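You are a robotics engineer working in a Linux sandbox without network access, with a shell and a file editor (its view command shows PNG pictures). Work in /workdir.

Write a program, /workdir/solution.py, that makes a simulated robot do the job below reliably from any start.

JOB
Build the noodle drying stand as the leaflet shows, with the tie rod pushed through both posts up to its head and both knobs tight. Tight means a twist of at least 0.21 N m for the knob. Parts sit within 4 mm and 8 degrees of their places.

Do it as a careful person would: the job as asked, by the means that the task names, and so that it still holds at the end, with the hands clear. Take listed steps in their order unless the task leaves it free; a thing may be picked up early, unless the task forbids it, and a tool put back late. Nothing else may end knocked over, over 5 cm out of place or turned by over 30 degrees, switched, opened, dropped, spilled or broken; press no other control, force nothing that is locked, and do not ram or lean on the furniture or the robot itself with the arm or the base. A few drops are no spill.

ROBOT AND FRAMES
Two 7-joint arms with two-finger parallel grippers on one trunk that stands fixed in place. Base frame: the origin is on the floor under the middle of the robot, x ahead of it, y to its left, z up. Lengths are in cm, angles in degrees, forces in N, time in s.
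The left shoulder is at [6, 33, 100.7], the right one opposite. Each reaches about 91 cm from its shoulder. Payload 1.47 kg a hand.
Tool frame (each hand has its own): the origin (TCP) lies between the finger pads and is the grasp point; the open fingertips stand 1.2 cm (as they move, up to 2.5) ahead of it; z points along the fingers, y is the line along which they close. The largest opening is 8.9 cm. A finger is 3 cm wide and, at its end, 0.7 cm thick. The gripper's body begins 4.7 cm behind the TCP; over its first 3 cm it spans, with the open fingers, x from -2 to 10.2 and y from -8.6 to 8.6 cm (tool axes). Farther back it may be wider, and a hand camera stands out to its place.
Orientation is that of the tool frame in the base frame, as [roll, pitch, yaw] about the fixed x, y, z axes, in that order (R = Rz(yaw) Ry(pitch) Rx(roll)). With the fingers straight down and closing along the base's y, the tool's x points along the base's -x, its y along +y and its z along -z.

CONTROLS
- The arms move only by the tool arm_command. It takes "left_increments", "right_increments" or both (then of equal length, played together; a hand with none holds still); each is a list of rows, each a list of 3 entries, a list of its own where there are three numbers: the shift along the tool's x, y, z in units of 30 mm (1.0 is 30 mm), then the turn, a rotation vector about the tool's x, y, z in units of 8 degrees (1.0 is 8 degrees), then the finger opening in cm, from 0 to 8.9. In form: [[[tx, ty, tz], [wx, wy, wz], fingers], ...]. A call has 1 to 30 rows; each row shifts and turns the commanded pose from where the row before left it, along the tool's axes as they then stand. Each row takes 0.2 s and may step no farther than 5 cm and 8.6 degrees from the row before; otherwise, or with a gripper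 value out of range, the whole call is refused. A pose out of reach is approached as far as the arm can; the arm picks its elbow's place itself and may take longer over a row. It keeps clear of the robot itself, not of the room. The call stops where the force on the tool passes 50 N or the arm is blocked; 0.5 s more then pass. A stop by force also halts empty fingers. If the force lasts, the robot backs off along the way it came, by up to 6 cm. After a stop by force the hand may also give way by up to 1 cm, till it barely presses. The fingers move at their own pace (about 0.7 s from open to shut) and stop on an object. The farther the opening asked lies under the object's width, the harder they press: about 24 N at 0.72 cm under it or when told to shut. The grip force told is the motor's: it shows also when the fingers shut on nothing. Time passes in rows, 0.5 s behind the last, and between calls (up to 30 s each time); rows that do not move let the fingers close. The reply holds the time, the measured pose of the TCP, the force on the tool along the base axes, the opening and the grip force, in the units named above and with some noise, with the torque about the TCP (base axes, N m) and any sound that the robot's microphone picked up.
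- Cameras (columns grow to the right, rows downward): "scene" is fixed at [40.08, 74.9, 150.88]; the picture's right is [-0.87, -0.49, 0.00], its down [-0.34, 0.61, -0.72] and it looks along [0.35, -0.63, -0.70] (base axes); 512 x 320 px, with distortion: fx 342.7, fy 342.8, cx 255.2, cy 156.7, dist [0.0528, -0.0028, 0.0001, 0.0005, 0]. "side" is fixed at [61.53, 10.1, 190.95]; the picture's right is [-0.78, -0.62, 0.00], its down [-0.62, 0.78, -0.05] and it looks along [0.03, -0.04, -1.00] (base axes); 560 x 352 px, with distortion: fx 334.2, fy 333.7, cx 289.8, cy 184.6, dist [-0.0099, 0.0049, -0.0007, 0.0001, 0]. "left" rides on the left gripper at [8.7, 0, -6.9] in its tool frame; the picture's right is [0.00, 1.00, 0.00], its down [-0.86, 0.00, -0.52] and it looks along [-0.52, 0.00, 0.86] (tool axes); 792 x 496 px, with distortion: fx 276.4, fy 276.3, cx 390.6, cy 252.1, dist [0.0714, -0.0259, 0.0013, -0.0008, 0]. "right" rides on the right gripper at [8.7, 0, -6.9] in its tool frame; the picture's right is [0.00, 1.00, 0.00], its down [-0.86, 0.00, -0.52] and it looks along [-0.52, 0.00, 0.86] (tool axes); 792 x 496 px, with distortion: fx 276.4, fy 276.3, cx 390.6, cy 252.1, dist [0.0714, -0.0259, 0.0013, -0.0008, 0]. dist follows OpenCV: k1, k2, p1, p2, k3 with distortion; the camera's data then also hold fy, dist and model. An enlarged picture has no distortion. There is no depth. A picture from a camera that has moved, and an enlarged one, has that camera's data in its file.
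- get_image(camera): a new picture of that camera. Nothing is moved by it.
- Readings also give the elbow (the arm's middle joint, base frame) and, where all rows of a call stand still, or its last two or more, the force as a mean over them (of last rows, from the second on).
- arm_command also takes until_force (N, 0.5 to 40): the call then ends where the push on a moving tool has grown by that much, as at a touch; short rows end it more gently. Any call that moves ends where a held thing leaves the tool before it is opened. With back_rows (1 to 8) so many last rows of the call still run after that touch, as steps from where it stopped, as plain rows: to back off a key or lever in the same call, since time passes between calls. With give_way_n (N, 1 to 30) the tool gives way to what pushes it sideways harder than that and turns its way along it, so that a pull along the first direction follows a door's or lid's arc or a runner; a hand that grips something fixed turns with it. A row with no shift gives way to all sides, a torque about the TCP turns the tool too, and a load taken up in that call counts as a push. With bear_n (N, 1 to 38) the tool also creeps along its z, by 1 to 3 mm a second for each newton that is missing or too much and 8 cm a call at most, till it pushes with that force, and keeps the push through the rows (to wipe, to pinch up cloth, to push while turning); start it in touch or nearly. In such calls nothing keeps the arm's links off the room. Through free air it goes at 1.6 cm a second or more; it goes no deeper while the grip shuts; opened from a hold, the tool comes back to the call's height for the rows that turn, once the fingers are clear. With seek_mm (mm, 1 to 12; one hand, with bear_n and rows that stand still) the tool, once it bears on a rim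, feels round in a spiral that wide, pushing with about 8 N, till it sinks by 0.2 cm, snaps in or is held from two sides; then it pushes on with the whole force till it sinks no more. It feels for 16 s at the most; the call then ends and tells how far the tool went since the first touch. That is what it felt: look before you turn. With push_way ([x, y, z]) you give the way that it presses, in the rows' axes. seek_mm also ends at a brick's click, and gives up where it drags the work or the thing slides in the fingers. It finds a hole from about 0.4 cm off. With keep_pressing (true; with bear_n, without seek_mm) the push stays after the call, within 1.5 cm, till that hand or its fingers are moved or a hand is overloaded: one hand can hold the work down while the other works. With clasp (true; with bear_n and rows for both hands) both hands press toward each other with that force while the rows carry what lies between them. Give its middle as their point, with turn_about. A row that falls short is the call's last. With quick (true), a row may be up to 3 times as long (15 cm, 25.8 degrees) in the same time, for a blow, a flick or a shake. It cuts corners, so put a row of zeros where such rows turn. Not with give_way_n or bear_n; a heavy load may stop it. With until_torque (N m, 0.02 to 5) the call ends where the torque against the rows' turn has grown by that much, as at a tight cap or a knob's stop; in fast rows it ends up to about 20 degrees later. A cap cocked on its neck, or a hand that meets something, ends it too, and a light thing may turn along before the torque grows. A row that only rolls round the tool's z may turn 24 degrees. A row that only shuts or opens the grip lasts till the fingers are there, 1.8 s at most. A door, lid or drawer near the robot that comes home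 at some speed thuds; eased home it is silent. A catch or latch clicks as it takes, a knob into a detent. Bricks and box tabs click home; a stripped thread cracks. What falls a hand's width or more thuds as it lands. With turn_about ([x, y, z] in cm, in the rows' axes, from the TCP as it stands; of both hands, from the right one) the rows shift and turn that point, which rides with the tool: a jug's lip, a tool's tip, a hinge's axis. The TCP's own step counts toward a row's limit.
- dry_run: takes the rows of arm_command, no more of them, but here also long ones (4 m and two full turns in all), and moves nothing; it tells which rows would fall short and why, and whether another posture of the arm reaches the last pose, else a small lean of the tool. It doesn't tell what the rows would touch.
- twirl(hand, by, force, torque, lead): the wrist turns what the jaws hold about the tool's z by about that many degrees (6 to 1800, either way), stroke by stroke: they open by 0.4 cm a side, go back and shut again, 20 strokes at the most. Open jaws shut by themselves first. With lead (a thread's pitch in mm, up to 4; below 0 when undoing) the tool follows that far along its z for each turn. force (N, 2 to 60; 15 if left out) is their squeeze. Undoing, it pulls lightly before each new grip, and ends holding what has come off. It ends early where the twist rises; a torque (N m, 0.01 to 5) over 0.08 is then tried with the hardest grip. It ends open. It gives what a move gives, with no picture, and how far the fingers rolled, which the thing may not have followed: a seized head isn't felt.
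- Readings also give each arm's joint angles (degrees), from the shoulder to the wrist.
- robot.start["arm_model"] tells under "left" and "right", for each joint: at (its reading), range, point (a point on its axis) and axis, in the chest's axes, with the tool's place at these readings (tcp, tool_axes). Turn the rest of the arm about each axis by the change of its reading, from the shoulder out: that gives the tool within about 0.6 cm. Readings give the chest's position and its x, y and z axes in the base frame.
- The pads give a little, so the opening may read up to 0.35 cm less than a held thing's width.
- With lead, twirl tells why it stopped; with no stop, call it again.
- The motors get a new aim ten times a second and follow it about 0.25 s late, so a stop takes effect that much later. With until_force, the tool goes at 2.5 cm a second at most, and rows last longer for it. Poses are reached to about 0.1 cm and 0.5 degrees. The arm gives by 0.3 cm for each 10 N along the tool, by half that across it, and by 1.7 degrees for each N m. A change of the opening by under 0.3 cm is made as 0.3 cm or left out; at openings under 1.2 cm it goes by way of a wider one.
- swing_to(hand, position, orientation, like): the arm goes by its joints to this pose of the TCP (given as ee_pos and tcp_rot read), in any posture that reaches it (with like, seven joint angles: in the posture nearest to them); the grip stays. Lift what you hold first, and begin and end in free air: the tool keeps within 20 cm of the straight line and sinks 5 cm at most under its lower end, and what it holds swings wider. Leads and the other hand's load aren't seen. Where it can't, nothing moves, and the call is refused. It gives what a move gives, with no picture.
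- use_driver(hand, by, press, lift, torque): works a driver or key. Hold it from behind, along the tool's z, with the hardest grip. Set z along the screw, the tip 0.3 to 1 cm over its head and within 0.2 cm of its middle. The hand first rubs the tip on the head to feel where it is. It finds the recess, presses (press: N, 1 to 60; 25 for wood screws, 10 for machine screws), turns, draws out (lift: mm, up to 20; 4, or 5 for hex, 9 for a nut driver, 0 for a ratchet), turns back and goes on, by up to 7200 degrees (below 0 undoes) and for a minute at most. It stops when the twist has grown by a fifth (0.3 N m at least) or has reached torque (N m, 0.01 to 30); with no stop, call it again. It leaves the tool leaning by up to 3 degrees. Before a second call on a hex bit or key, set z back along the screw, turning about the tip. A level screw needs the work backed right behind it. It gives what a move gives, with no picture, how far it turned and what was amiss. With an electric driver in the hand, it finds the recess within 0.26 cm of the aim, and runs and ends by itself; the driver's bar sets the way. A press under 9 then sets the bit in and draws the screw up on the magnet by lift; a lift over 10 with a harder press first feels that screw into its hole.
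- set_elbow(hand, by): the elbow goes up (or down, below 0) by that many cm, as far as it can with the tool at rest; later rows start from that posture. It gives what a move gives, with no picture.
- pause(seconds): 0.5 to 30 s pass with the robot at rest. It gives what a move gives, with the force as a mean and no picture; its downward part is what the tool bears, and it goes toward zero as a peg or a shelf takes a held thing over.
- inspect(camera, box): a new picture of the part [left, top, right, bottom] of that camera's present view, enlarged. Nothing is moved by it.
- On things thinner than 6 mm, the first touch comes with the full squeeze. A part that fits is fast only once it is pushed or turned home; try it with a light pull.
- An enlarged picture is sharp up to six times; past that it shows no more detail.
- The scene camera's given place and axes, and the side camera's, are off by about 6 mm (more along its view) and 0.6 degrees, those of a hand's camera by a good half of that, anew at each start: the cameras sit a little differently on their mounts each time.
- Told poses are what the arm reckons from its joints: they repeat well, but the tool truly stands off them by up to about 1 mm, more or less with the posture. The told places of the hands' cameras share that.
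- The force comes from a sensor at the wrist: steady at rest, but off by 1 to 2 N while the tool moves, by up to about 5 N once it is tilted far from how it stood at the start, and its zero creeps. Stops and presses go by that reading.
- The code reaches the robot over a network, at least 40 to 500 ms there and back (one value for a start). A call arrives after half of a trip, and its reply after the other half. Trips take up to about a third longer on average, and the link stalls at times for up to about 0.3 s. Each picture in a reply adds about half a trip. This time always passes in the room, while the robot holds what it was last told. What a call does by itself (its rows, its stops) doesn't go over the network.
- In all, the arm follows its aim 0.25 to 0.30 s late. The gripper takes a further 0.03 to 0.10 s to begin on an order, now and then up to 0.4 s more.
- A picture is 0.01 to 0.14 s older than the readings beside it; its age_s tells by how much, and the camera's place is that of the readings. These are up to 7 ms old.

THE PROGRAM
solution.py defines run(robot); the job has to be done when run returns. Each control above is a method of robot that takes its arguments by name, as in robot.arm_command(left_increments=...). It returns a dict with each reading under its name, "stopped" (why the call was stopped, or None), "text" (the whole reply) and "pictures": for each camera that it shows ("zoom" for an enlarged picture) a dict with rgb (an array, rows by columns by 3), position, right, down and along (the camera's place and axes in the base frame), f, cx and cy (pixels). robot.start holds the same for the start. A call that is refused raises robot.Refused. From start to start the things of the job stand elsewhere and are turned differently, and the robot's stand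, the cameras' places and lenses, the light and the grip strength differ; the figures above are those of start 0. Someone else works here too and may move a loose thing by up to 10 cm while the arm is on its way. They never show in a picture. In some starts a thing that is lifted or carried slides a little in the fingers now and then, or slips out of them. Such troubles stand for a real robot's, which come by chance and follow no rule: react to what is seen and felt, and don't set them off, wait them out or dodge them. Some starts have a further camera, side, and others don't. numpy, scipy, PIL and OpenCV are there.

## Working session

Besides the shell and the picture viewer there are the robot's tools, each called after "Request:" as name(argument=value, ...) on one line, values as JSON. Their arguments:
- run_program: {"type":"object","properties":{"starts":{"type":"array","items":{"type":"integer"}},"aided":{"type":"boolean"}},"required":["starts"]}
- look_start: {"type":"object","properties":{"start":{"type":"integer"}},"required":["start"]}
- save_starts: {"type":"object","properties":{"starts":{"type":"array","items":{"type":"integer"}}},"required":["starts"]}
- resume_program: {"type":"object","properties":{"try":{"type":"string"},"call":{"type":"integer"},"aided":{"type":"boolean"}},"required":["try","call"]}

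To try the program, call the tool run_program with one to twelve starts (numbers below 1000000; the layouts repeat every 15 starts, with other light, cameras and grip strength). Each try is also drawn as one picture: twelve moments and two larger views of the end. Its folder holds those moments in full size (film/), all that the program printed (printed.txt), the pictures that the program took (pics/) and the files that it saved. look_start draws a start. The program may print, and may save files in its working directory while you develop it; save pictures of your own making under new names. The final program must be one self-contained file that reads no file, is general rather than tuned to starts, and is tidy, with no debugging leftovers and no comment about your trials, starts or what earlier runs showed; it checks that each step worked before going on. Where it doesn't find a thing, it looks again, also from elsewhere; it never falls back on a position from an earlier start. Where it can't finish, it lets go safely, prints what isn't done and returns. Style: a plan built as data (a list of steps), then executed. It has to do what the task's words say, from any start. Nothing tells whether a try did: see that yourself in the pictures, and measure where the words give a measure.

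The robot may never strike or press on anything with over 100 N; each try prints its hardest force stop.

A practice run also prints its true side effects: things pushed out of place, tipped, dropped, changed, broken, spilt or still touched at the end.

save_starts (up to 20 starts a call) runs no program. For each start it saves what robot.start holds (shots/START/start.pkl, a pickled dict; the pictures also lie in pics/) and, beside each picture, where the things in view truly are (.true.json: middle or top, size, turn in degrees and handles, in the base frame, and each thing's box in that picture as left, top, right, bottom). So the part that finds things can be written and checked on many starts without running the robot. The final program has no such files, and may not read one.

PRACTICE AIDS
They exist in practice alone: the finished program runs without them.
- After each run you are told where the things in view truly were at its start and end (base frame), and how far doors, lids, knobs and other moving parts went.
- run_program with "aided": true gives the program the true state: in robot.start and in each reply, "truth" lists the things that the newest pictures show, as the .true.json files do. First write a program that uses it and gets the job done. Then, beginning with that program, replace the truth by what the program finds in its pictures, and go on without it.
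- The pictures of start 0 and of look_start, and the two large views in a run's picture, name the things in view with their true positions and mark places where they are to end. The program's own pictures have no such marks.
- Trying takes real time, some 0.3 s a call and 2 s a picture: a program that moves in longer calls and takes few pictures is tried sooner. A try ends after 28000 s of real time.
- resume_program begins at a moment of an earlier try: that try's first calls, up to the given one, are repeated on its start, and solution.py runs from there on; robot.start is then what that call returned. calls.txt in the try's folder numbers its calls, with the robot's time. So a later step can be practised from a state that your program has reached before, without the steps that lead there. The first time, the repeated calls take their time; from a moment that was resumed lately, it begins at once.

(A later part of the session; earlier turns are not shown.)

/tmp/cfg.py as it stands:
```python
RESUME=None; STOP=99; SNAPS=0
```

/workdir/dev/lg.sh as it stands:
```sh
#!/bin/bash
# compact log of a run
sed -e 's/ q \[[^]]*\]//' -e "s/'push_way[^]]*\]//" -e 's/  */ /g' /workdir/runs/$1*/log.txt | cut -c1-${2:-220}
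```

Request:
run_program(starts=[0,4,5,6,7,8,9,10,11,12,13,14], aided=true)

```text
start 0: the program ran to its end; ended at 1268 s after 662 calls; force stops 0; side effects: none; picture: runs/033_start0/film.png
truly, at the start (base frame, cm): base board middle [70.9, 2.5, 75.7], turned -87.0 degrees; post middle [67.5, -19.5, 75.1], turned -87.0 degrees; notched bar middle [79.6, -29.6, 75.0], turned -86.0 degrees; post middle [70.1, -24.3, 75.1], turned -91.0 degrees; notched bar middle [74.7, -34.6, 75.0], turned -89.0 degrees; tie rod middle [71.9, -44.0, 75.8], turned -99.0 degrees; drying rod middle [73.2, 44.5, 75.8], turned -97.0 degrees; drying rod middle [72.6, 40.4, 75.8], turned -97.0 degrees; drying rod middle [72.1, 36.3, 75.8], turned -97.0 degrees; drying rod middle [71.5, 32.0, 75.8], turned -97.0 degrees; drying rod middle [71.0, 27.9, 75.8], turned -97.0 degrees; drying rod middle [70.4, 23.7, 75.8], turned -97.0 degrees; flour pan middle [86.5, 4.2, 75.1], turned -89.0 degrees; knob middle [59.0, 15.1, 75.1], turned -80.0 degrees; knob middle [56.8, -1.3, 75.1], turned -95.0 degrees
truly, at the end (base frame, cm): base board middle [70.9, 2.5, 75.7], turned -87.0 degrees; post middle [70.2, 15.5, 86.1], turned -87.0 degrees; notched bar middle [70.2, 15.5, 94.9], turned -87.0 degrees; post middle [71.6, -10.5, 86.1], turned -86.0 degrees; notched bar middle [71.6, -10.5, 94.9], turned -87.0 degrees; tie rod middle [71.0, 1.9, 84.3], turned 3.0 degrees; drying rod middle [74.5, 2.8, 95.5], turned -177.0 degrees; drying rod middle [61.3, 1.8, 95.5], turned -177.0 degrees; drying rod middle [77.5, 2.8, 95.5], turned -177.0 degrees; drying rod middle [64.4, 1.8, 95.5], turned -177.0 degrees; drying rod middle [80.5, 3.1, 95.5], turned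 -177.0 degrees; drying rod middle [67.3, 2.1, 95.5], turned -177.0 degrees; flour pan middle [71.0, 2.5, 78.0], turned -87.0 degrees; knob middle [70.2, 15.5, 97.0], turned -34.0 degrees; knob middle [71.6, -10.5, 97.0], turned -60.0 degrees
drying rod at -6.6 cm: the rod is off its place by [ 0.05 -0.28 -0.06] cm
   at call 524
drying rod at -6.6 cm: the rod is off its place by [ 0.12 -0.76 -0.03] cm
   at call 564
The stand is built.
end at call 662 t 1268 cpu 100

start 4: the program ran to its end; ended at 597 s after 306 calls; force stops 0; side effects: none; picture: runs/033_start4/film.png
truly, at the start (base frame, cm): base board middle [70.7, 1.3, 75.7], turned -90.0 degrees; post middle [66.0, -17.5, 75.1], turned -90.0 degrees; notched bar middle [70.8, -31.5, 75.0], turned -90.0 degrees; post middle [73.5, -25.7, 75.1], turned -100.0 degrees; notched bar middle [68.6, -38.6, 75.0], turned -106.0 degrees; tie rod middle [76.8, -46.5, 75.8], turned -89.0 degrees; drying rod middle [74.6, 46.7, 75.8], turned -86.0 degrees; drying rod middle [74.9, 42.6, 75.8], turned -86.0 degrees; drying rod middle [75.2, 38.4, 75.8], turned -86.0 degrees; drying rod middle [75.6, 34.1, 75.8], turned -86.0 degrees; drying rod middle [75.9, 30.0, 75.8], turned -86.0 degrees; drying rod middle [76.2, 25.8, 75.8], turned -86.0 degrees; flour pan middle [85.8, -5.2, 75.1], turned -90.0 degrees; knob middle [56.8, 2.8, 75.1], turned -72.0 degrees; knob middle [57.0, 8.7, 75.1], turned -98.0 degrees
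truly, at the end (base frame, cm): base board middle [70.8, -2.0, 75.7], turned -91.0 degrees; post middle [70.7, -14.7, 86.1], turned -91.0 degrees; notched bar middle [70.8, -31.5, 75.0], turned -90.0 degrees; post middle [70.9, 11.5, 86.1], turned -91.0 degrees; notched bar middle [68.6, -38.6, 75.0], turned -106.0 degrees; tie rod middle [70.9, -5.4, 83.3], turned 3.0 degrees; drying rod middle [74.6, 46.7, 75.8], turned -86.0 degrees; drying rod middle [74.9, 42.6, 75.8], turned -86.0 degrees; drying rod middle [75.2, 38.4, 75.8], turned -86.0 degrees; drying rod middle [75.6, 34.1, 75.8], turned -86.0 degrees; drying rod middle [75.9, 30.0, 75.8], turned -86.0 degrees; drying rod middle [76.2, 25.8, 75.8], turned -86.0 degrees; flour pan middle [70.8, -2.0, 78.0], turned -91.0 degrees; knob middle [56.8, 2.8, 75.1], turned -72.0 degrees; knob middle [57.0, 8.7, 75.1], turned -98.0 degrees
tie rod through the right post: the tie rod is not seen where it should be
   at call 118
tie rod up to its head: the tie rod is not seen where it should be
   at call 179
tie rod up to its head: the tie rod does not slide in
   at call 224
tie rod up to its head: the tie rod is not seen where it should be
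   at call 253
tie rod up to its head: the tie rod is not seen where it should be
   at call 277
tie rod up to its head: the tie rod is not seen where it should be
   at call 301
Not done: tie rod up to its head, left bar, right bar, left knob on its stud, left knob tight, right knob on its stud, right knob tight, posts upright, drying rod at -3.6 cm, drying rod at +9.6 cm, drying rod at -6.6 cm, drying rod at +6.6 cm, drying rod at -9.6 cm, drying rod at +3.6 cm, hands clear
end at call 306 t 597 cpu 45

start 5: the program ran to its end; ended at 1436 s after 679 calls; force stops 0; side effects: none; picture: runs/033_start5/film.png
truly, at the start (base frame, cm): base board middle [70.6, 2.5, 75.7], turned -87.0 degrees; post middle [68.7, -17.3, 75.1], turned -90.0 degrees; notched bar middle [65.6, -32.1, 75.0], turned -91.0 degrees; post middle [73.2, -24.7, 75.1], turned -93.0 degrees; notched bar middle [76.2, -38.8, 75.0], turned -86.0 degrees; tie rod middle [72.2, -45.8, 75.8], turned -83.0 degrees; drying rod middle [71.4, 45.9, 75.8], turned -74.0 degrees; drying rod middle [72.5, 41.9, 75.8], turned -74.0 degrees; drying rod middle [73.6, 37.9, 75.8], turned -74.0 degrees; drying rod middle [74.8, 33.8, 75.8], turned -74.0 degrees; drying rod middle [75.9, 29.8, 75.8], turned -74.0 degrees; drying rod middle [77.1, 25.7, 75.8], turned -74.0 degrees; flour pan middle [88.8, -7.4, 75.1], turned -90.0 degrees; knob middle [56.9, 10.1, 75.1], turned -77.0 degrees; knob middle [56.1, 0.9, 75.1], turned -110.0 degrees
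truly, at the end (base frame, cm): base board middle [70.6, 2.5, 75.7], turned -87.0 degrees; post middle [70.1, 15.4, 86.1], turned -88.0 degrees; notched bar middle [70.1, 15.4, 94.9], turned -88.0 degrees; post middle [71.2, -10.5, 86.1], turned -87.0 degrees; notched bar middle [71.2, -10.5, 94.9], turned -88.0 degrees; tie rod middle [70.7, 1.9, 84.3], turned 2.0 degrees; drying rod middle [74.2, 2.4, 95.5], turned -178.0 degrees; drying rod middle [61.1, 2.2, 95.5], turned -178.0 degrees; drying rod middle [77.3, 2.8, 95.5], turned -178.0 degrees; drying rod middle [64.0, 2.2, 95.5], turned -178.0 degrees; drying rod middle [80.2, 2.9, 95.5], turned -178.0 degrees; drying rod middle [67.0, 2.4, 95.5], turned -177.0 degrees; flour pan middle [70.8, 2.5, 78.0], turned -87.0 degrees; knob middle [70.1, 15.4, 97.0], turned -25.0 degrees; knob middle [71.2, -10.5, 97.0], turned -83.0 degrees
right post: the post is not seen where it should be
   at call 101
drying rod at -3.6 cm: the rod is off its place by [ 0.01  0.34 -0.07] cm
   at call 526
The stand is built.
end at call 679 t 1436 cpu 105

start 6: the program ran to its end; ended at 753 s after 348 calls; force stops 0; side effects: none; picture: runs/033_start6/film.png
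truly, at the start (base frame, cm): base board middle [70.6, 1.8, 75.7], turned -94.0 degrees; post middle [65.4, -21.5, 75.1], turned -88.0 degrees; notched bar middle [70.8, -31.5, 75.0], turned -90.0 degrees; post middle [71.7, -26.5, 75.1], turned -92.0 degrees; notched bar middle [68.8, -36.9, 75.0], turned -90.0 degrees; tie rod middle [73.6, -43.6, 75.8], turned -83.0 degrees; drying rod middle [76.9, 46.3, 75.8], turned -89.0 degrees; drying rod middle [77.0, 42.2, 75.8], turned -89.0 degrees; drying rod middle [77.1, 38.0, 75.8], turned -89.0 degrees; drying rod middle [77.1, 33.7, 75.8], turned -89.0 degrees; drying rod middle [77.2, 29.6, 75.8], turned -89.0 degrees; drying rod middle [77.3, 25.3, 75.8], turned -89.0 degrees; flour pan middle [86.6, -5.8, 75.1], turned -86.0 degrees; knob middle [57.5, 5.1, 75.1], turned -85.0 degrees; knob middle [56.6, -7.2, 75.1], turned -56.0 degrees
truly, at the end (base frame, cm): base board middle [70.1, -5.1, 75.7], turned -96.0 degrees; post middle [71.3, 7.5, 86.1], turned -96.0 degrees; notched bar middle [70.8, -31.5, 75.0], turned -90.0 degrees; post middle [68.8, -18.1, 86.1], turned -96.0 degrees; notched bar middle [68.8, -36.9, 75.0], turned -90.0 degrees; tie rod middle [70.0, -6.3, 84.4], turned -5.0 degrees; drying rod middle [76.9, 46.3, 75.8], turned -89.0 degrees; drying rod middle [77.0, 42.2, 75.8], turned -89.0 degrees; drying rod middle [77.1, 38.0, 75.8], turned -89.0 degrees; drying rod middle [77.1, 33.7, 75.8], turned -89.0 degrees; drying rod middle [77.2, 29.6, 75.8], turned -89.0 degrees; drying rod middle [77.3, 25.3, 75.8], turned -89.0 degrees; flour pan middle [70.1, -5.0, 78.0], turned -95.0 degrees; knob middle [57.5, 5.1, 75.1], turned -85.0 degrees; knob middle [56.6, -7.2, 75.1],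 turned -56.0 degrees
tie rod up to its head: the tie rod is not seen where it should be
   at call 158
tie rod up to its head: the board is no longer where it was
   at call 205
tie rod up to its head: the tie rod does not slide in
   at call 251
tie rod up to its head: the tie rod does not slide in
   at call 295
tie rod up to its head: the tie rod does not slide in
   at call 339
Not done: tie rod up to its head, left bar, right bar, left knob on its stud, left knob tight, right knob on its stud, right knob tight, posts upright, drying rod at -3.6 cm, drying rod at +9.6 cm, drying rod at -6.6 cm, drying rod at +6.6 cm, drying rod at -9.6 cm, drying rod at +3.6 cm, hands clear
end at call 348 t 753 cpu 46

start 7: the program ran to its end; ended at 1357 s after 753 calls; force stops 0; side effects: none; picture: runs/033_start7/film.png
truly, at the start (base frame, cm): base board middle [70.4, 2.3, 75.7], turned -85.0 degrees; post middle [72.2, -20.5, 75.1], turned -85.0 degrees; notched bar middle [72.3, -32.7, 75.0], turned -89.0 degrees; post middle [67.3, -26.5, 75.1], turned -89.0 degrees; notched bar middle [71.7, -37.0, 75.0], turned -89.0 degrees; tie rod middle [73.4, -45.9, 75.8], turned -75.0 degrees; drying rod middle [77.2, 45.0, 75.8], turned -94.0 degrees; drying rod middle [76.9, 40.9, 75.8], turned -94.0 degrees; drying rod middle [76.6, 36.7, 75.8], turned -94.0 degrees; drying rod middle [76.3, 32.4, 75.8], turned -94.0 degrees; drying rod middle [76.1, 28.3, 75.8], turned -94.0 degrees; drying rod middle [75.8, 24.1, 75.8], turned -94.0 degrees; flour pan middle [86.6, 3.3, 75.1], turned -85.0 degrees; knob middle [58.0, 7.1, 75.1], turned -93.0 degrees; knob middle [55.5, -2.9, 75.1], turned -81.0 degrees
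truly, at the end (base frame, cm): base board middle [70.4, 2.3, 75.7], turned -85.0 degrees; post middle [69.4, 15.2, 86.1], turned -86.0 degrees; notched bar middle [69.4, 15.2, 94.9], turned -86.0 degrees; post middle [71.4, -10.7, 86.1], turned -86.0 degrees; notched bar middle [71.4, -10.7, 94.9], turned -86.0 degrees; tie rod middle [70.4, 1.7, 84.3], turned 4.0 degrees; drying rod middle [74.0, 2.2, 95.5], turned 4.0 degrees; drying rod middle [60.9, 1.5, 95.5], turned -176.0 degrees; drying rod middle [77.0, 2.8, 95.5], turned -176.0 degrees; drying rod middle [63.9, 1.8, 95.5], turned -176.0 degrees; drying rod middle [79.9, 3.0, 95.5], turned -176.0 degrees; drying rod middle [66.8, 1.9, 95.5], turned -176.0 degrees; flour pan middle [70.4, 2.1, 78.0], turned -86.0 degrees; knob middle [69.4, 15.2, 97.0], turned -59.0 degrees; knob middle [71.4, -10.7, 97.0], turned -45.0 degrees
drying rod at -6.6 cm: the rod is off its place by [ 0.12 -0.35 -0.12] cm
   at call 515
drying rod at +3.6 cm: the rod is off its place by [0.05 0.52 0.05] cm
   at call 609
drying rod at +3.6 cm: the rod is off its place by [ 0.03  1.13 -0.02] cm
   at call 644
drying rod at +3.6 cm: the rod is off its place by [ 0.03  0.64 -0.01] cm
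   at call 679
drying rod at +3.6 cm: the rod is off its place by [ 0.08  1.29 -0.03] cm
   at call 714
drying rod at +3.6 cm: the rod is off its place by [ 0.   -0.31 -0.04] cm
   at call 749
Not done: drying rod at +3.6 cm, hands clear
end at call 753 t 1357 cpu 114

start 8: the program ran to its end; ended at 1460 s after 747 calls; force stops 0; side effects: none; picture: runs/033_start8/film.png
truly, at the start (base frame, cm): base board middle [69.1, 0.5, 75.7], turned -89.0 degrees; post middle [64.8, -20.1, 75.1], turned -95.0 degrees; notched bar middle [71.5, -31.7, 75.0], turned -91.0 degrees; post middle [67.6, -26.5, 75.1], turned -94.0 degrees; notched bar middle [75.8, -37.1, 75.0], turned -86.0 degrees; tie rod middle [81.8, -46.7, 75.8], turned -78.0 degrees; drying rod middle [69.6, 42.4, 75.8], turned -83.0 degrees; drying rod middle [70.1, 38.3, 75.8], turned -83.0 degrees; drying rod middle [70.7, 34.1, 75.8], turned -83.0 degrees; drying rod middle [71.2, 29.9, 75.8], turned -83.0 degrees; drying rod middle [71.7, 25.8, 75.8], turned -83.0 degrees; drying rod middle [72.3, 21.6, 75.8], turned -83.0 degrees; flour pan middle [86.2, 3.9, 75.1], turned -103.0 degrees; knob middle [57.0, 1.7, 75.1], turned -91.0 degrees; knob middle [56.3, -4.8, 75.1], turned -97.0 degrees
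truly, at the end (base frame, cm): base board middle [69.2, 2.1, 75.7], turned -89.0 degrees; post middle [68.9, 15.1, 86.1], turned -89.0 degrees; notched bar middle [69.4, -10.9, 94.9], turned -89.0 degrees; post middle [69.4, -10.9, 86.1], turned -89.0 degrees; notched bar middle [68.9, 15.2, 94.9], turned -89.0 degrees; tie rod middle [69.2, 1.5, 84.3], turned 1.0 degrees; drying rod middle [59.6, 1.9, 95.5], turned -179.0 degrees; drying rod middle [75.9, 2.1, 95.5], turned -179.0 degrees; drying rod middle [70.7, 34.1, 75.8], turned -83.0 degrees; drying rod middle [62.6, 2.1, 95.5], turned -179.0 degrees; drying rod middle [78.7, 2.3, 95.5], turned -179.0 degrees; drying rod middle [65.5, 2.0, 95.5], turned -179.0 degrees; flour pan middle [69.3, 2.2, 78.0], turned -89.0 degrees; knob middle [68.9, 15.1, 97.0], turned -31.0 degrees; knob middle [69.4, -10.9, 97.0], turned -40.0 degrees
tie rod through the right post: the board is no longer where it was
   at call 121
tie rod through the right post: the fingers did not close on the tie rod
   at call 150
tie rod through the right post: the tie rod is not seen where it should be
   at call 180
tie rod up to its head: the tie rod is not in up to its head
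   at call 262
drying rod at +3.6 cm: no grasp of the rod is clear
   at call 703
drying rod at +3.6 cm: no grasp of the rod is clear
   at call 717
drying rod at +3.6 cm: no grasp of the rod is clear
   at call 727
drying rod at +3.6 cm: no grasp of the rod is clear
   at call 737
drying rod at +3.6 cm: no grasp of the rod is clear
   at call 747
Not done: drying rod at +3.6 cm, hands clear
end at call 747 t 1460 cpu 112

start 9: the program ran to its end; ended at 455 s after 202 calls; force stops 0; side effects: none; picture: runs/033_start9/film.png
truly, at the start (base frame, cm): base board middle [70.9, 0.6, 75.7], turned -95.0 degrees; post middle [74.4, -21.3, 75.1], turned -86.0 degrees; notched bar middle [70.0, -32.6, 75.0], turned -91.0 degrees; post middle [69.4, -27.5, 75.1], turned -90.0 degrees; notched bar middle [72.8, -40.4, 75.0], turned -88.0 degrees; tie rod middle [70.4, -47.9, 75.8], turned -102.0 degrees; drying rod middle [75.2, 46.5, 75.8], turned -101.0 degrees; drying rod middle [74.4, 42.5, 75.8], turned -101.0 degrees; drying rod middle [73.6, 38.4, 75.8], turned -101.0 degrees; drying rod middle [72.8, 34.2, 75.8], turned -101.0 degrees; drying rod middle [72.1, 30.1, 75.8], turned -101.0 degrees; drying rod middle [71.2, 25.9, 75.8], turned -101.0 degrees; flour pan middle [87.5, 2.6, 75.1], turned -91.0 degrees; knob middle [58.1, 12.1, 75.1], turned -92.0 degrees; knob middle [55.8, -3.1, 75.1], turned -90.0 degrees
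truly, at the end (base frame, cm): base board middle [68.3, 2.4, 75.7], turned -107.0 degrees; post middle [72.2, 14.8, 86.1], turned -107.0 degrees; notched bar middle [70.0, -32.7, 75.0], turned -91.0 degrees; post middle [64.4, -10.0, 86.1], turned -17.0 degrees; notched bar middle [72.8, -40.4, 75.0], turned -88.0 degrees; tie rod middle [65.5, -19.4, 77.4], turned -150.0 degrees; drying rod middle [75.2, 46.5, 75.8], turned -101.0 degrees; drying rod middle [74.4, 42.5, 75.8], turned -101.0 degrees; drying rod middle [73.6, 38.4, 75.8], turned -101.0 degrees; drying rod middle [72.8, 34.2, 75.8], turned -101.0 degrees; drying rod middle [72.1, 30.1, 75.8], turned -101.0 degrees; drying rod middle [71.2, 25.9, 75.8], turned -101.0 degrees; flour pan middle [68.2, 2.4, 78.0], turned -107.0 degrees; knob middle [58.1, 12.1, 75.1], turned -92.0 degrees; knob middle [55.8, -3.1, 75.1], turned -90.0 degrees
tie rod through the right post: the tie rod slipped out of the fingers
   at call 114
tie rod through the right post: the tie rod slipped out of the fingers
   at call 165
tie rod through the right post: the board is no longer where it was
   at call 182
tie rod through the right post: the board is no longer where it was
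   at call 192
tie rod through the right post: the board is no longer where it was
   at call 202
Not done: tie rod through the right post, tie rod up to its head, left bar, right bar, left knob on its stud, left knob tight, right knob on its stud, right knob tight, posts upright, drying rod at -3.6 cm, drying rod at +9.6 cm, drying rod at -6.6 cm, drying rod at +6.6 cm, drying rod at -9.6 cm, drying rod at +3.6 cm, hands clear
end at call 202 t 455 cpu 70

start 10: the program ran to its end; ended at 664 s after 356 calls; force stops 0; side effects: none; picture: runs/033_start10/film.png
truly, at the start (base frame, cm): base board middle [71.5, -1.8, 75.7], turned -91.0 degrees; post middle [68.3, -21.2, 75.1], turned -91.0 degrees; notched bar middle [72.7, -31.6, 75.0], turned -89.0 degrees; post middle [72.8, -26.7, 75.1], turned -90.0 degrees; notched bar middle [66.7, -38.4, 75.0], turned -81.0 degrees; tie rod middle [73.2, -46.4, 75.8], turned -84.0 degrees; drying rod middle [72.7, 44.4, 75.8], turned -84.0 degrees; drying rod middle [73.1, 40.3, 75.8], turned -84.0 degrees; drying rod middle [73.5, 36.1, 75.8], turned -84.0 degrees; drying rod middle [74.0, 31.9, 75.8], turned -84.0 degrees; drying rod middle [74.4, 27.8, 75.8], turned -84.0 degrees; drying rod middle [74.8, 23.5, 75.8], turned -84.0 degrees; flour pan middle [86.3, 1.0, 75.1], turned -90.0 degrees; knob middle [58.8, 8.9, 75.1], turned -53.0 degrees; knob middle [59.0, 1.1, 75.1], turned -72.0 degrees
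truly, at the end (base frame, cm): base board middle [71.5, -1.8, 75.7], turned -91.0 degrees; post middle [71.7, 11.1, 86.1], turned -91.0 degrees; notched bar middle [72.7, -31.6, 75.0], turned -89.0 degrees; post middle [71.2, -14.8, 86.1], turned -91.0 degrees; notched bar middle [66.7, -38.4, 75.0], turned -81.0 degrees; tie rod middle [71.5, -2.6, 84.3], turned -1.0 degrees; drying rod middle [72.7, 44.4, 75.8], turned -84.0 degrees; drying rod middle [73.1, 40.3, 75.8], turned -84.0 degrees; drying rod middle [73.5, 36.1, 75.8], turned -84.0 degrees; drying rod middle [74.0, 31.9, 75.8], turned -84.0 degrees; drying rod middle [74.4, 27.8, 75.8], turned -84.0 degrees; drying rod middle [74.8, 23.5, 75.8], turned -84.0 degrees; flour pan middle [71.6, -1.8, 78.0], turned -91.0 degrees; knob middle [58.8, 8.9, 75.1], turned -53.0 degrees; knob middle [59.0, 1.1, 75.1], turned -72.0 degrees
tie rod through the right post: the tie rod is not seen where it should be
   at call 115
tie rod up to its head: the tie rod is not in up to its head
   at call 201
tie rod up to its head: the tie rod is not in up to its head
   at call 239
tie rod up to its head: the tie rod is not in up to its head
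   at call 277
tie rod up to its head: the tie rod is not in up to its head
   at call 316
tie rod up to its head: the tie rod is not in up to its head
   at call 354
Not done: tie rod up to its head, left bar, right bar, left knob on its stud, left knob tight, right knob on its stud, right knob tight, posts upright, drying rod at -3.6 cm, drying rod at +9.6 cm, drying rod at -6.6 cm, drying rod at +6.6 cm, drying rod at -9.6 cm, drying rod at +3.6 cm, hands clear
end at call 356 t 664 cpu 53

start 11: the program ran to its end; ended at 583 s after 322 calls; force stops 0; side effects: none; picture: runs/033_start11/film.png
truly, at the start (base frame, cm): base board middle [69.5, 2.0, 75.7], turned -93.0 degrees; post middle [67.7, -17.5, 75.1], turned -89.0 degrees; notched bar middle [72.4, -32.4, 75.0], turned -93.0 degrees; post middle [74.1, -25.1, 75.1], turned -77.0 degrees; notched bar middle [71.4, -38.3, 75.0], turned -88.0 degrees; tie rod middle [75.8, -44.5, 75.8], turned -91.0 degrees; drying rod middle [74.6, 45.8, 75.8], turned -85.0 degrees; drying rod middle [75.0, 41.7, 75.8], turned -85.0 degrees; drying rod middle [75.3, 37.5, 75.8], turned -85.0 degrees; drying rod middle [75.7, 33.2, 75.8], turned -85.0 degrees; drying rod middle [76.1, 29.1, 75.8], turned -85.0 degrees; drying rod middle [76.4, 24.9, 75.8], turned -85.0 degrees; flour pan middle [86.2, 2.8, 75.1], turned -95.0 degrees; knob middle [57.6, 5.1, 75.1], turned -77.0 degrees; knob middle [56.1, -5.8, 75.1], turned -89.0 degrees; rod holder middle [75.5, 35.4, 74.9], turned -85.0 degrees
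truly, at the end (base frame, cm): base board middle [69.5, 2.0, 75.7], turned -93.0 degrees; post middle [70.2, 15.0, 86.1], turned -92.0 degrees; notched bar middle [72.4, -32.4, 75.0], turned -93.0 degrees; post middle [68.9, -11.3, 86.1], turned -93.0 degrees; notched bar middle [71.4, -38.3, 75.0], turned -88.0 degrees; tie rod middle [69.5, 0.8, 84.3], turned -3.0 degrees; drying rod middle [74.6, 45.8, 75.8], turned -85.0 degrees; drying rod middle [75.0, 41.7, 75.8], turned -85.0 degrees; drying rod middle [75.3, 37.5, 75.8], turned -85.0 degrees; drying rod middle [75.7, 33.2, 75.8], turned -85.0 degrees; drying rod middle [76.1, 29.1, 75.8], turned -85.0 degrees; drying rod middle [76.4, 24.9, 75.8], turned -85.0 degrees; flour pan middle [69.6, 2.0, 78.0], turned -93.0 degrees; knob middle [57.6, 5.1, 75.1], turned -77.0 degrees; knob middle [56.1, -5.8, 75.1], turned -89.0 degrees
tie rod up to its head: the tie rod is not in up to its head
   at call 166
tie rod up to its head: the tie rod is not in up to its head
   at call 204
tie rod up to its head: the tie rod is not in up to its head
   at call 243
tie rod up to its head: the tie rod is not in up to its head
   at call 281
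tie rod up to its head: the tie rod is not in up to its head
   at call 320
Not done: tie rod up to its head, left bar, right bar, left knob on its stud, left knob tight, right knob on its stud, right knob tight, posts upright, drying rod at -3.6 cm, drying rod at +9.6 cm, drying rod at -6.6 cm, drying rod at +6.6 cm, drying rod at -9.6 cm, drying rod at +3.6 cm, hands clear
end at call 322 t 583 cpu 48

start 12: the program ran to its end; ended at 577 s after 253 calls; force stops 0; side effects: none; picture: runs/033_start12/film.png
truly, at the start (base frame, cm): base board middle [69.5, 2.4, 75.7], turned -90.0 degrees; post middle [67.2, -20.0, 75.1], turned -90.0 degrees; notched bar middle [75.1, -31.5, 75.0], turned -86.0 degrees; post middle [68.9, -26.1, 75.1], turned -87.0 degrees; notched bar middle [69.6, -37.8, 75.0], turned -92.0 degrees; tie rod middle [80.7, -45.1, 75.8], turned -79.0 degrees; drying rod middle [74.7, 47.6, 75.8], turned -99.0 degrees; drying rod middle [74.1, 43.5, 75.8], turned -99.0 degrees; drying rod middle [73.4, 39.4, 75.8], turned -99.0 degrees; drying rod middle [72.7, 35.1, 75.8], turned -99.0 degrees; drying rod middle [72.0, 31.1, 75.8], turned -99.0 degrees; drying rod middle [71.3, 26.8, 75.8], turned -99.0 degrees; flour pan middle [85.6, -5.9, 75.1], turned -85.0 degrees; knob middle [56.4, 8.2, 75.1], turned -109.0 degrees; knob middle [57.4, -8.4, 75.1], turned -98.0 degrees
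truly, at the end (base frame, cm): base board middle [69.6, -0.8, 75.7], turned -90.0 degrees; post middle [69.6, 12.3, 86.1], turned -90.0 degrees; notched bar middle [69.9, -32.7, 75.0], turned -86.0 degrees; post middle [69.7, -13.2, 86.1], turned -90.0 degrees; notched bar middle [69.6, -37.8, 75.0], turned -92.0 degrees; tie rod middle [69.7, -7.7, 83.8], turned 3.0 degrees; drying rod middle [74.7, 47.6, 75.8], turned -99.0 degrees; drying rod middle [74.1, 43.5, 75.8], turned -99.0 degrees; drying rod middle [73.4, 39.4, 75.8], turned -99.0 degrees; drying rod middle [72.7, 35.1, 75.8], turned -99.0 degrees; drying rod middle [72.0, 31.1, 75.8], turned -99.0 degrees; drying rod middle [71.3, 26.8, 75.8], turned -99.0 degrees; flour pan middle [69.7, -0.7, 78.0], turned -90.0 degrees; knob middle [56.4, 8.2, 75.1], turned -109.0 degrees; knob middle [57.4, -8.4, 75.1], turned -98.0 degrees
tie rod up to its head: the tie rod is not seen where it should be
   at call 146
tie rod up to its head: the tie rod is not seen where it should be
   at call 175
tie rod up to its head: the tie rod is not seen where it should be
   at call 199
tie rod up to its head: the tie rod is not seen where it should be
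   at call 223
tie rod up to its head: the tie rod is not seen where it should be
   at call 247
Not done: tie rod up to its head, left bar, right bar, left knob on its stud, left knob tight, right knob on its stud, right knob tight, posts upright, drying rod at -3.6 cm, drying rod at +9.6 cm, drying rod at -6.6 cm, drying rod at +6.6 cm, drying rod at -9.6 cm, drying rod at +3.6 cm, hands clear
end at call 252 t 577 cpu 43

start 13: the program ran to its end; ended at 257 s after 136 calls; force stops 0; side effects: none; picture: runs/033_start13/film.png
truly, at the start (base frame, cm): base board middle [69.2, 2.4, 75.7], turned -90.0 degrees; post middle [77.5, -19.3, 75.1], turned -81.0 degrees; notched bar middle [72.4, -31.7, 75.0], turned -95.0 degrees; post middle [73.5, -26.1, 75.1], turned -91.0 degrees; notched bar middle [71.3, -36.8, 75.0], turned -90.0 degrees; tie rod middle [69.9, -44.4, 75.8], turned -77.0 degrees; drying rod middle [74.1, 44.9, 75.8], turned -80.0 degrees; drying rod middle [74.9, 40.9, 75.8], turned -80.0 degrees; drying rod middle [75.6, 36.7, 75.8], turned -80.0 degrees; drying rod middle [76.4, 32.5, 75.8], turned -80.0 degrees; drying rod middle [77.1, 28.5, 75.8], turned -80.0 degrees; drying rod middle [77.9, 24.3, 75.8], turned -80.0 degrees; flour pan middle [83.7, 9.1, 75.1], turned -89.0 degrees; knob middle [56.4, 6.9, 75.1], turned -62.0 degrees; knob middle [57.1, -10.0, 75.1], turned -89.0 degrees
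truly, at the end (base frame, cm): base board middle [69.2, 2.4, 75.7], turned -90.0 degrees; post middle [85.2, -19.8, 75.1], turned -81.0 degrees; notched bar middle [72.4, -31.7, 75.0], turned -95.0 degrees; post middle [69.1, 15.4, 86.1], turned -90.0 degrees; notched bar middle [71.3, -36.8, 75.0], turned -90.0 degrees; tie rod middle [69.9, -44.4, 75.8], turned -77.0 degrees; drying rod middle [74.1, 44.9, 75.8], turned -80.0 degrees; drying rod middle [74.9, 40.9, 75.8], turned -80.0 degrees; drying rod middle [75.6, 36.7, 75.8], turned -80.0 degrees; drying rod middle [76.4, 32.5, 75.8], turned -80.0 degrees; drying rod middle [77.1, 28.5, 75.8], turned -80.0 degrees; drying rod middle [77.9, 24.3, 75.8], turned -80.0 degrees; flour pan middle [69.3, 2.4, 78.0], turned -90.0 degrees; knob middle [56.4, 6.9, 75.1], turned -62.0 degrees; knob middle [57.1, -10.0, 75.1], turned -89.0 degrees
left post: the post is not seen where it should be
   at call 57
right post: no grasp of the post is clear
   at call 96
right post: no grasp of the post is clear
   at call 106
right post: no grasp of the post is clear
   at call 116
right post: no grasp of the post is clear
   at call 126
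right post: no grasp of the post is clear
   at call 136
Not done: right post, tie rod through the right post, tie rod up to its head, left bar, right bar, left knob on its stud, left knob tight, right knob on its stud, right knob tight, posts upright, drying rod at -3.6 cm, drying rod at +9.6 cm, drying rod at -6.6 cm, drying rod at +6.6 cm, drying rod at -9.6 cm, drying rod at +3.6 cm, hands clear
end at call 136 t 257 cpu 34

start 14: the program ran to its end; ended at 475 s after 228 calls; force stops 0; side effects: none; picture: runs/033_start14/film.png
truly, at the start (base frame, cm): base board middle [70.6, 2.3, 75.7], turned -93.0 degrees; post middle [71.8, -20.8, 75.1], turned -91.0 degrees; notched bar middle [72.2, -31.4, 75.0], turned -87.0 degrees; post middle [72.2, -26.0, 75.1], turned -88.0 degrees; notched bar middle [71.0, -37.6, 75.0], turned -88.0 degrees; tie rod middle [80.3, -47.2, 75.8], turned -81.0 degrees; drying rod middle [74.8, 46.9, 75.8], turned -81.0 degrees; drying rod middle [75.4, 42.8, 75.8], turned -81.0 degrees; drying rod middle [76.1, 38.6, 75.8], turned -81.0 degrees; drying rod middle [76.7, 34.4, 75.8], turned -81.0 degrees; drying rod middle [77.3, 30.3, 75.8], turned -81.0 degrees; drying rod middle [78.0, 26.1, 75.8], turned -81.0 degrees; flour pan middle [86.7, 2.6, 75.1], turned -84.0 degrees; knob middle [58.8, 3.1, 75.1], turned -100.0 degrees; knob middle [56.3, -8.7, 75.1], turned -124.0 degrees
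truly, at the end (base frame, cm): base board middle [70.6, 3.2, 75.7], turned -94.0 degrees; post middle [71.5, 16.1, 86.1], turned -94.0 degrees; notched bar middle [72.2, -31.4, 75.0], turned -87.0 degrees; post middle [69.9, -9.8, 86.1], turned -94.0 degrees; notched bar middle [71.0, -37.6, 75.0], turned -88.0 degrees; tie rod middle [79.6, -46.6, 75.8], turned -84.0 degrees; drying rod middle [74.8, 46.9, 75.8], turned -81.0 degrees; drying rod middle [75.4, 42.8, 75.8], turned -81.0 degrees; drying rod middle [76.1, 38.6, 75.8], turned -81.0 degrees; drying rod middle [76.7, 34.4, 75.8], turned -81.0 degrees; drying rod middle [77.3, 30.3, 75.8], turned -81.0 degrees; drying rod middle [78.0, 26.1, 75.8], turned -81.0 degrees; flour pan middle [70.7, 3.2, 78.0], turned -93.0 degrees; knob middle [58.8, 3.1, 75.1], turned -100.0 degrees; knob middle [56.3, -8.7, 75.1], turned -124.0 degrees
tie rod through the right post: the board is no longer where it was
   at call 119
tie rod through the right post: the fingers did not close on the tie rod
   at call 148
tie rod through the right post: the fingers did not close on the tie rod
   at call 173
tie rod through the right post: the fingers did not close on the tie rod
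   at call 198
tie rod through the right post: the fingers did not close on the tie rod
   at call 223
Not done: tie rod through the right post, tie rod up to its head, left bar, right bar, left knob on its stud, left knob tight, right knob on its stud, right knob tight, posts upright, drying rod at -3.6 cm, drying rod at +9.6 cm, drying rod at -6.6 cm, drying rod at +6.6 cm, drying rod at -9.6 cm, drying rod at +3.6 cm, hands clear
end at call 228 t 474 cpu 40
```

```bash
cd /workdir; cat > dev/sec.sh <<'EOF'
#!/bin/bash
# sec.sh RUN fromcall tocall [width]: log between two calls, without the stock lines
/workdir/dev/lg.sh $1/ ${4:-190} | awk -v a=$2 -v b=$3 '/^ #/{n=substr($1,2)+0} n>=a && n<=b' | grep -v '^\* stock\|^\* loose\| swing ' | sed -e 's/arm_c //' -e 's/the force on the tool changed by as much.*/F/' -e 's/measure //'
EOF
chmod +x dev/sec.sh; echo "--14"; dev/sec.sh 033_start14 104 150 | head -42; echo "--8"; dev/sec.sh 033_start8 104 122
```

```text
--14
--8sed: can't read /workdir/runs/033_start14/*/log.txt: No such file or directory
sed: can't read /workdir/runs/033_start8/*/log.txt: No such file or directory
```

```bash
cd /workdir; ls; wc -l src/*; cat dev/sec.sh dev/lg.sh build.sh dbuild.sh; ls runs | tail -20
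```

```text
__pycache__
build.sh
dbuild.sh
dev
lay.py
pics
runs
shots
solution.py
src
start0
   95 src/10_geom.py
  181 src/20_models.py
  158 src/30_vision.py
  113 src/35_search.py
  163 src/40_motion.py
  238 src/50_job.py
  264 src/55_handling.py
  200 src/60_steps.py
  181 src/65_knobs.py
   55 src/90_plan.py
 1648 total
#!/bin/bash
# sec.sh RUN fromcall tocall [width]: log between two calls, without the stock lines
/workdir/dev/lg.sh $1/ ${4:-190} | awk -v a=$2 -v b=$3 '/^ #/{n=substr($1,2)+0} n>=a && n<=b' | grep -v '^\* stock\|^\* loose\| swing ' | sed -e 's/arm_c //' -e 's/the force on the tool changed by as much.*/F/' -e 's/measure //'
#!/bin/bash
# compact log of a run
sed -e 's/ q \[[^]]*\]//' -e "s/'push_way[^]]*\]//" -e 's/  */ /g' /workdir/runs/$1*/log.txt | cut -c1-${2:-220}
#!/bin/bash
# usage: build.sh [extra dev files]  -> solution.py
cd /workdir; cat src/*.py "$@" > solution.py; python3 -m py_compile solution.py
#!/bin/bash
# usage: dbuild.sh [state file to resume or -] [stop step] [snaps 0/1] [extra file]
cd /workdir; R=None; [ -n "$1" ] && [ "$1" != "-" ] && R="'/workdir/$1'"
echo "RESUME=$R; STOP=${2:-99}; SNAPS=${3:-1}" > /tmp/cfg.py
./build.sh /tmp/cfg.py dev/hooks.py dev/devrun.py $4
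030_start1
030_start2
031_start1
031_start2
032_start1
032_start2
032_start4
032_start5
033_start0
033_start10
033_start11
033_start12
033_start13
033_start14
033_start4
033_start5
033_start6
033_start7
033_start8
033_start9
```

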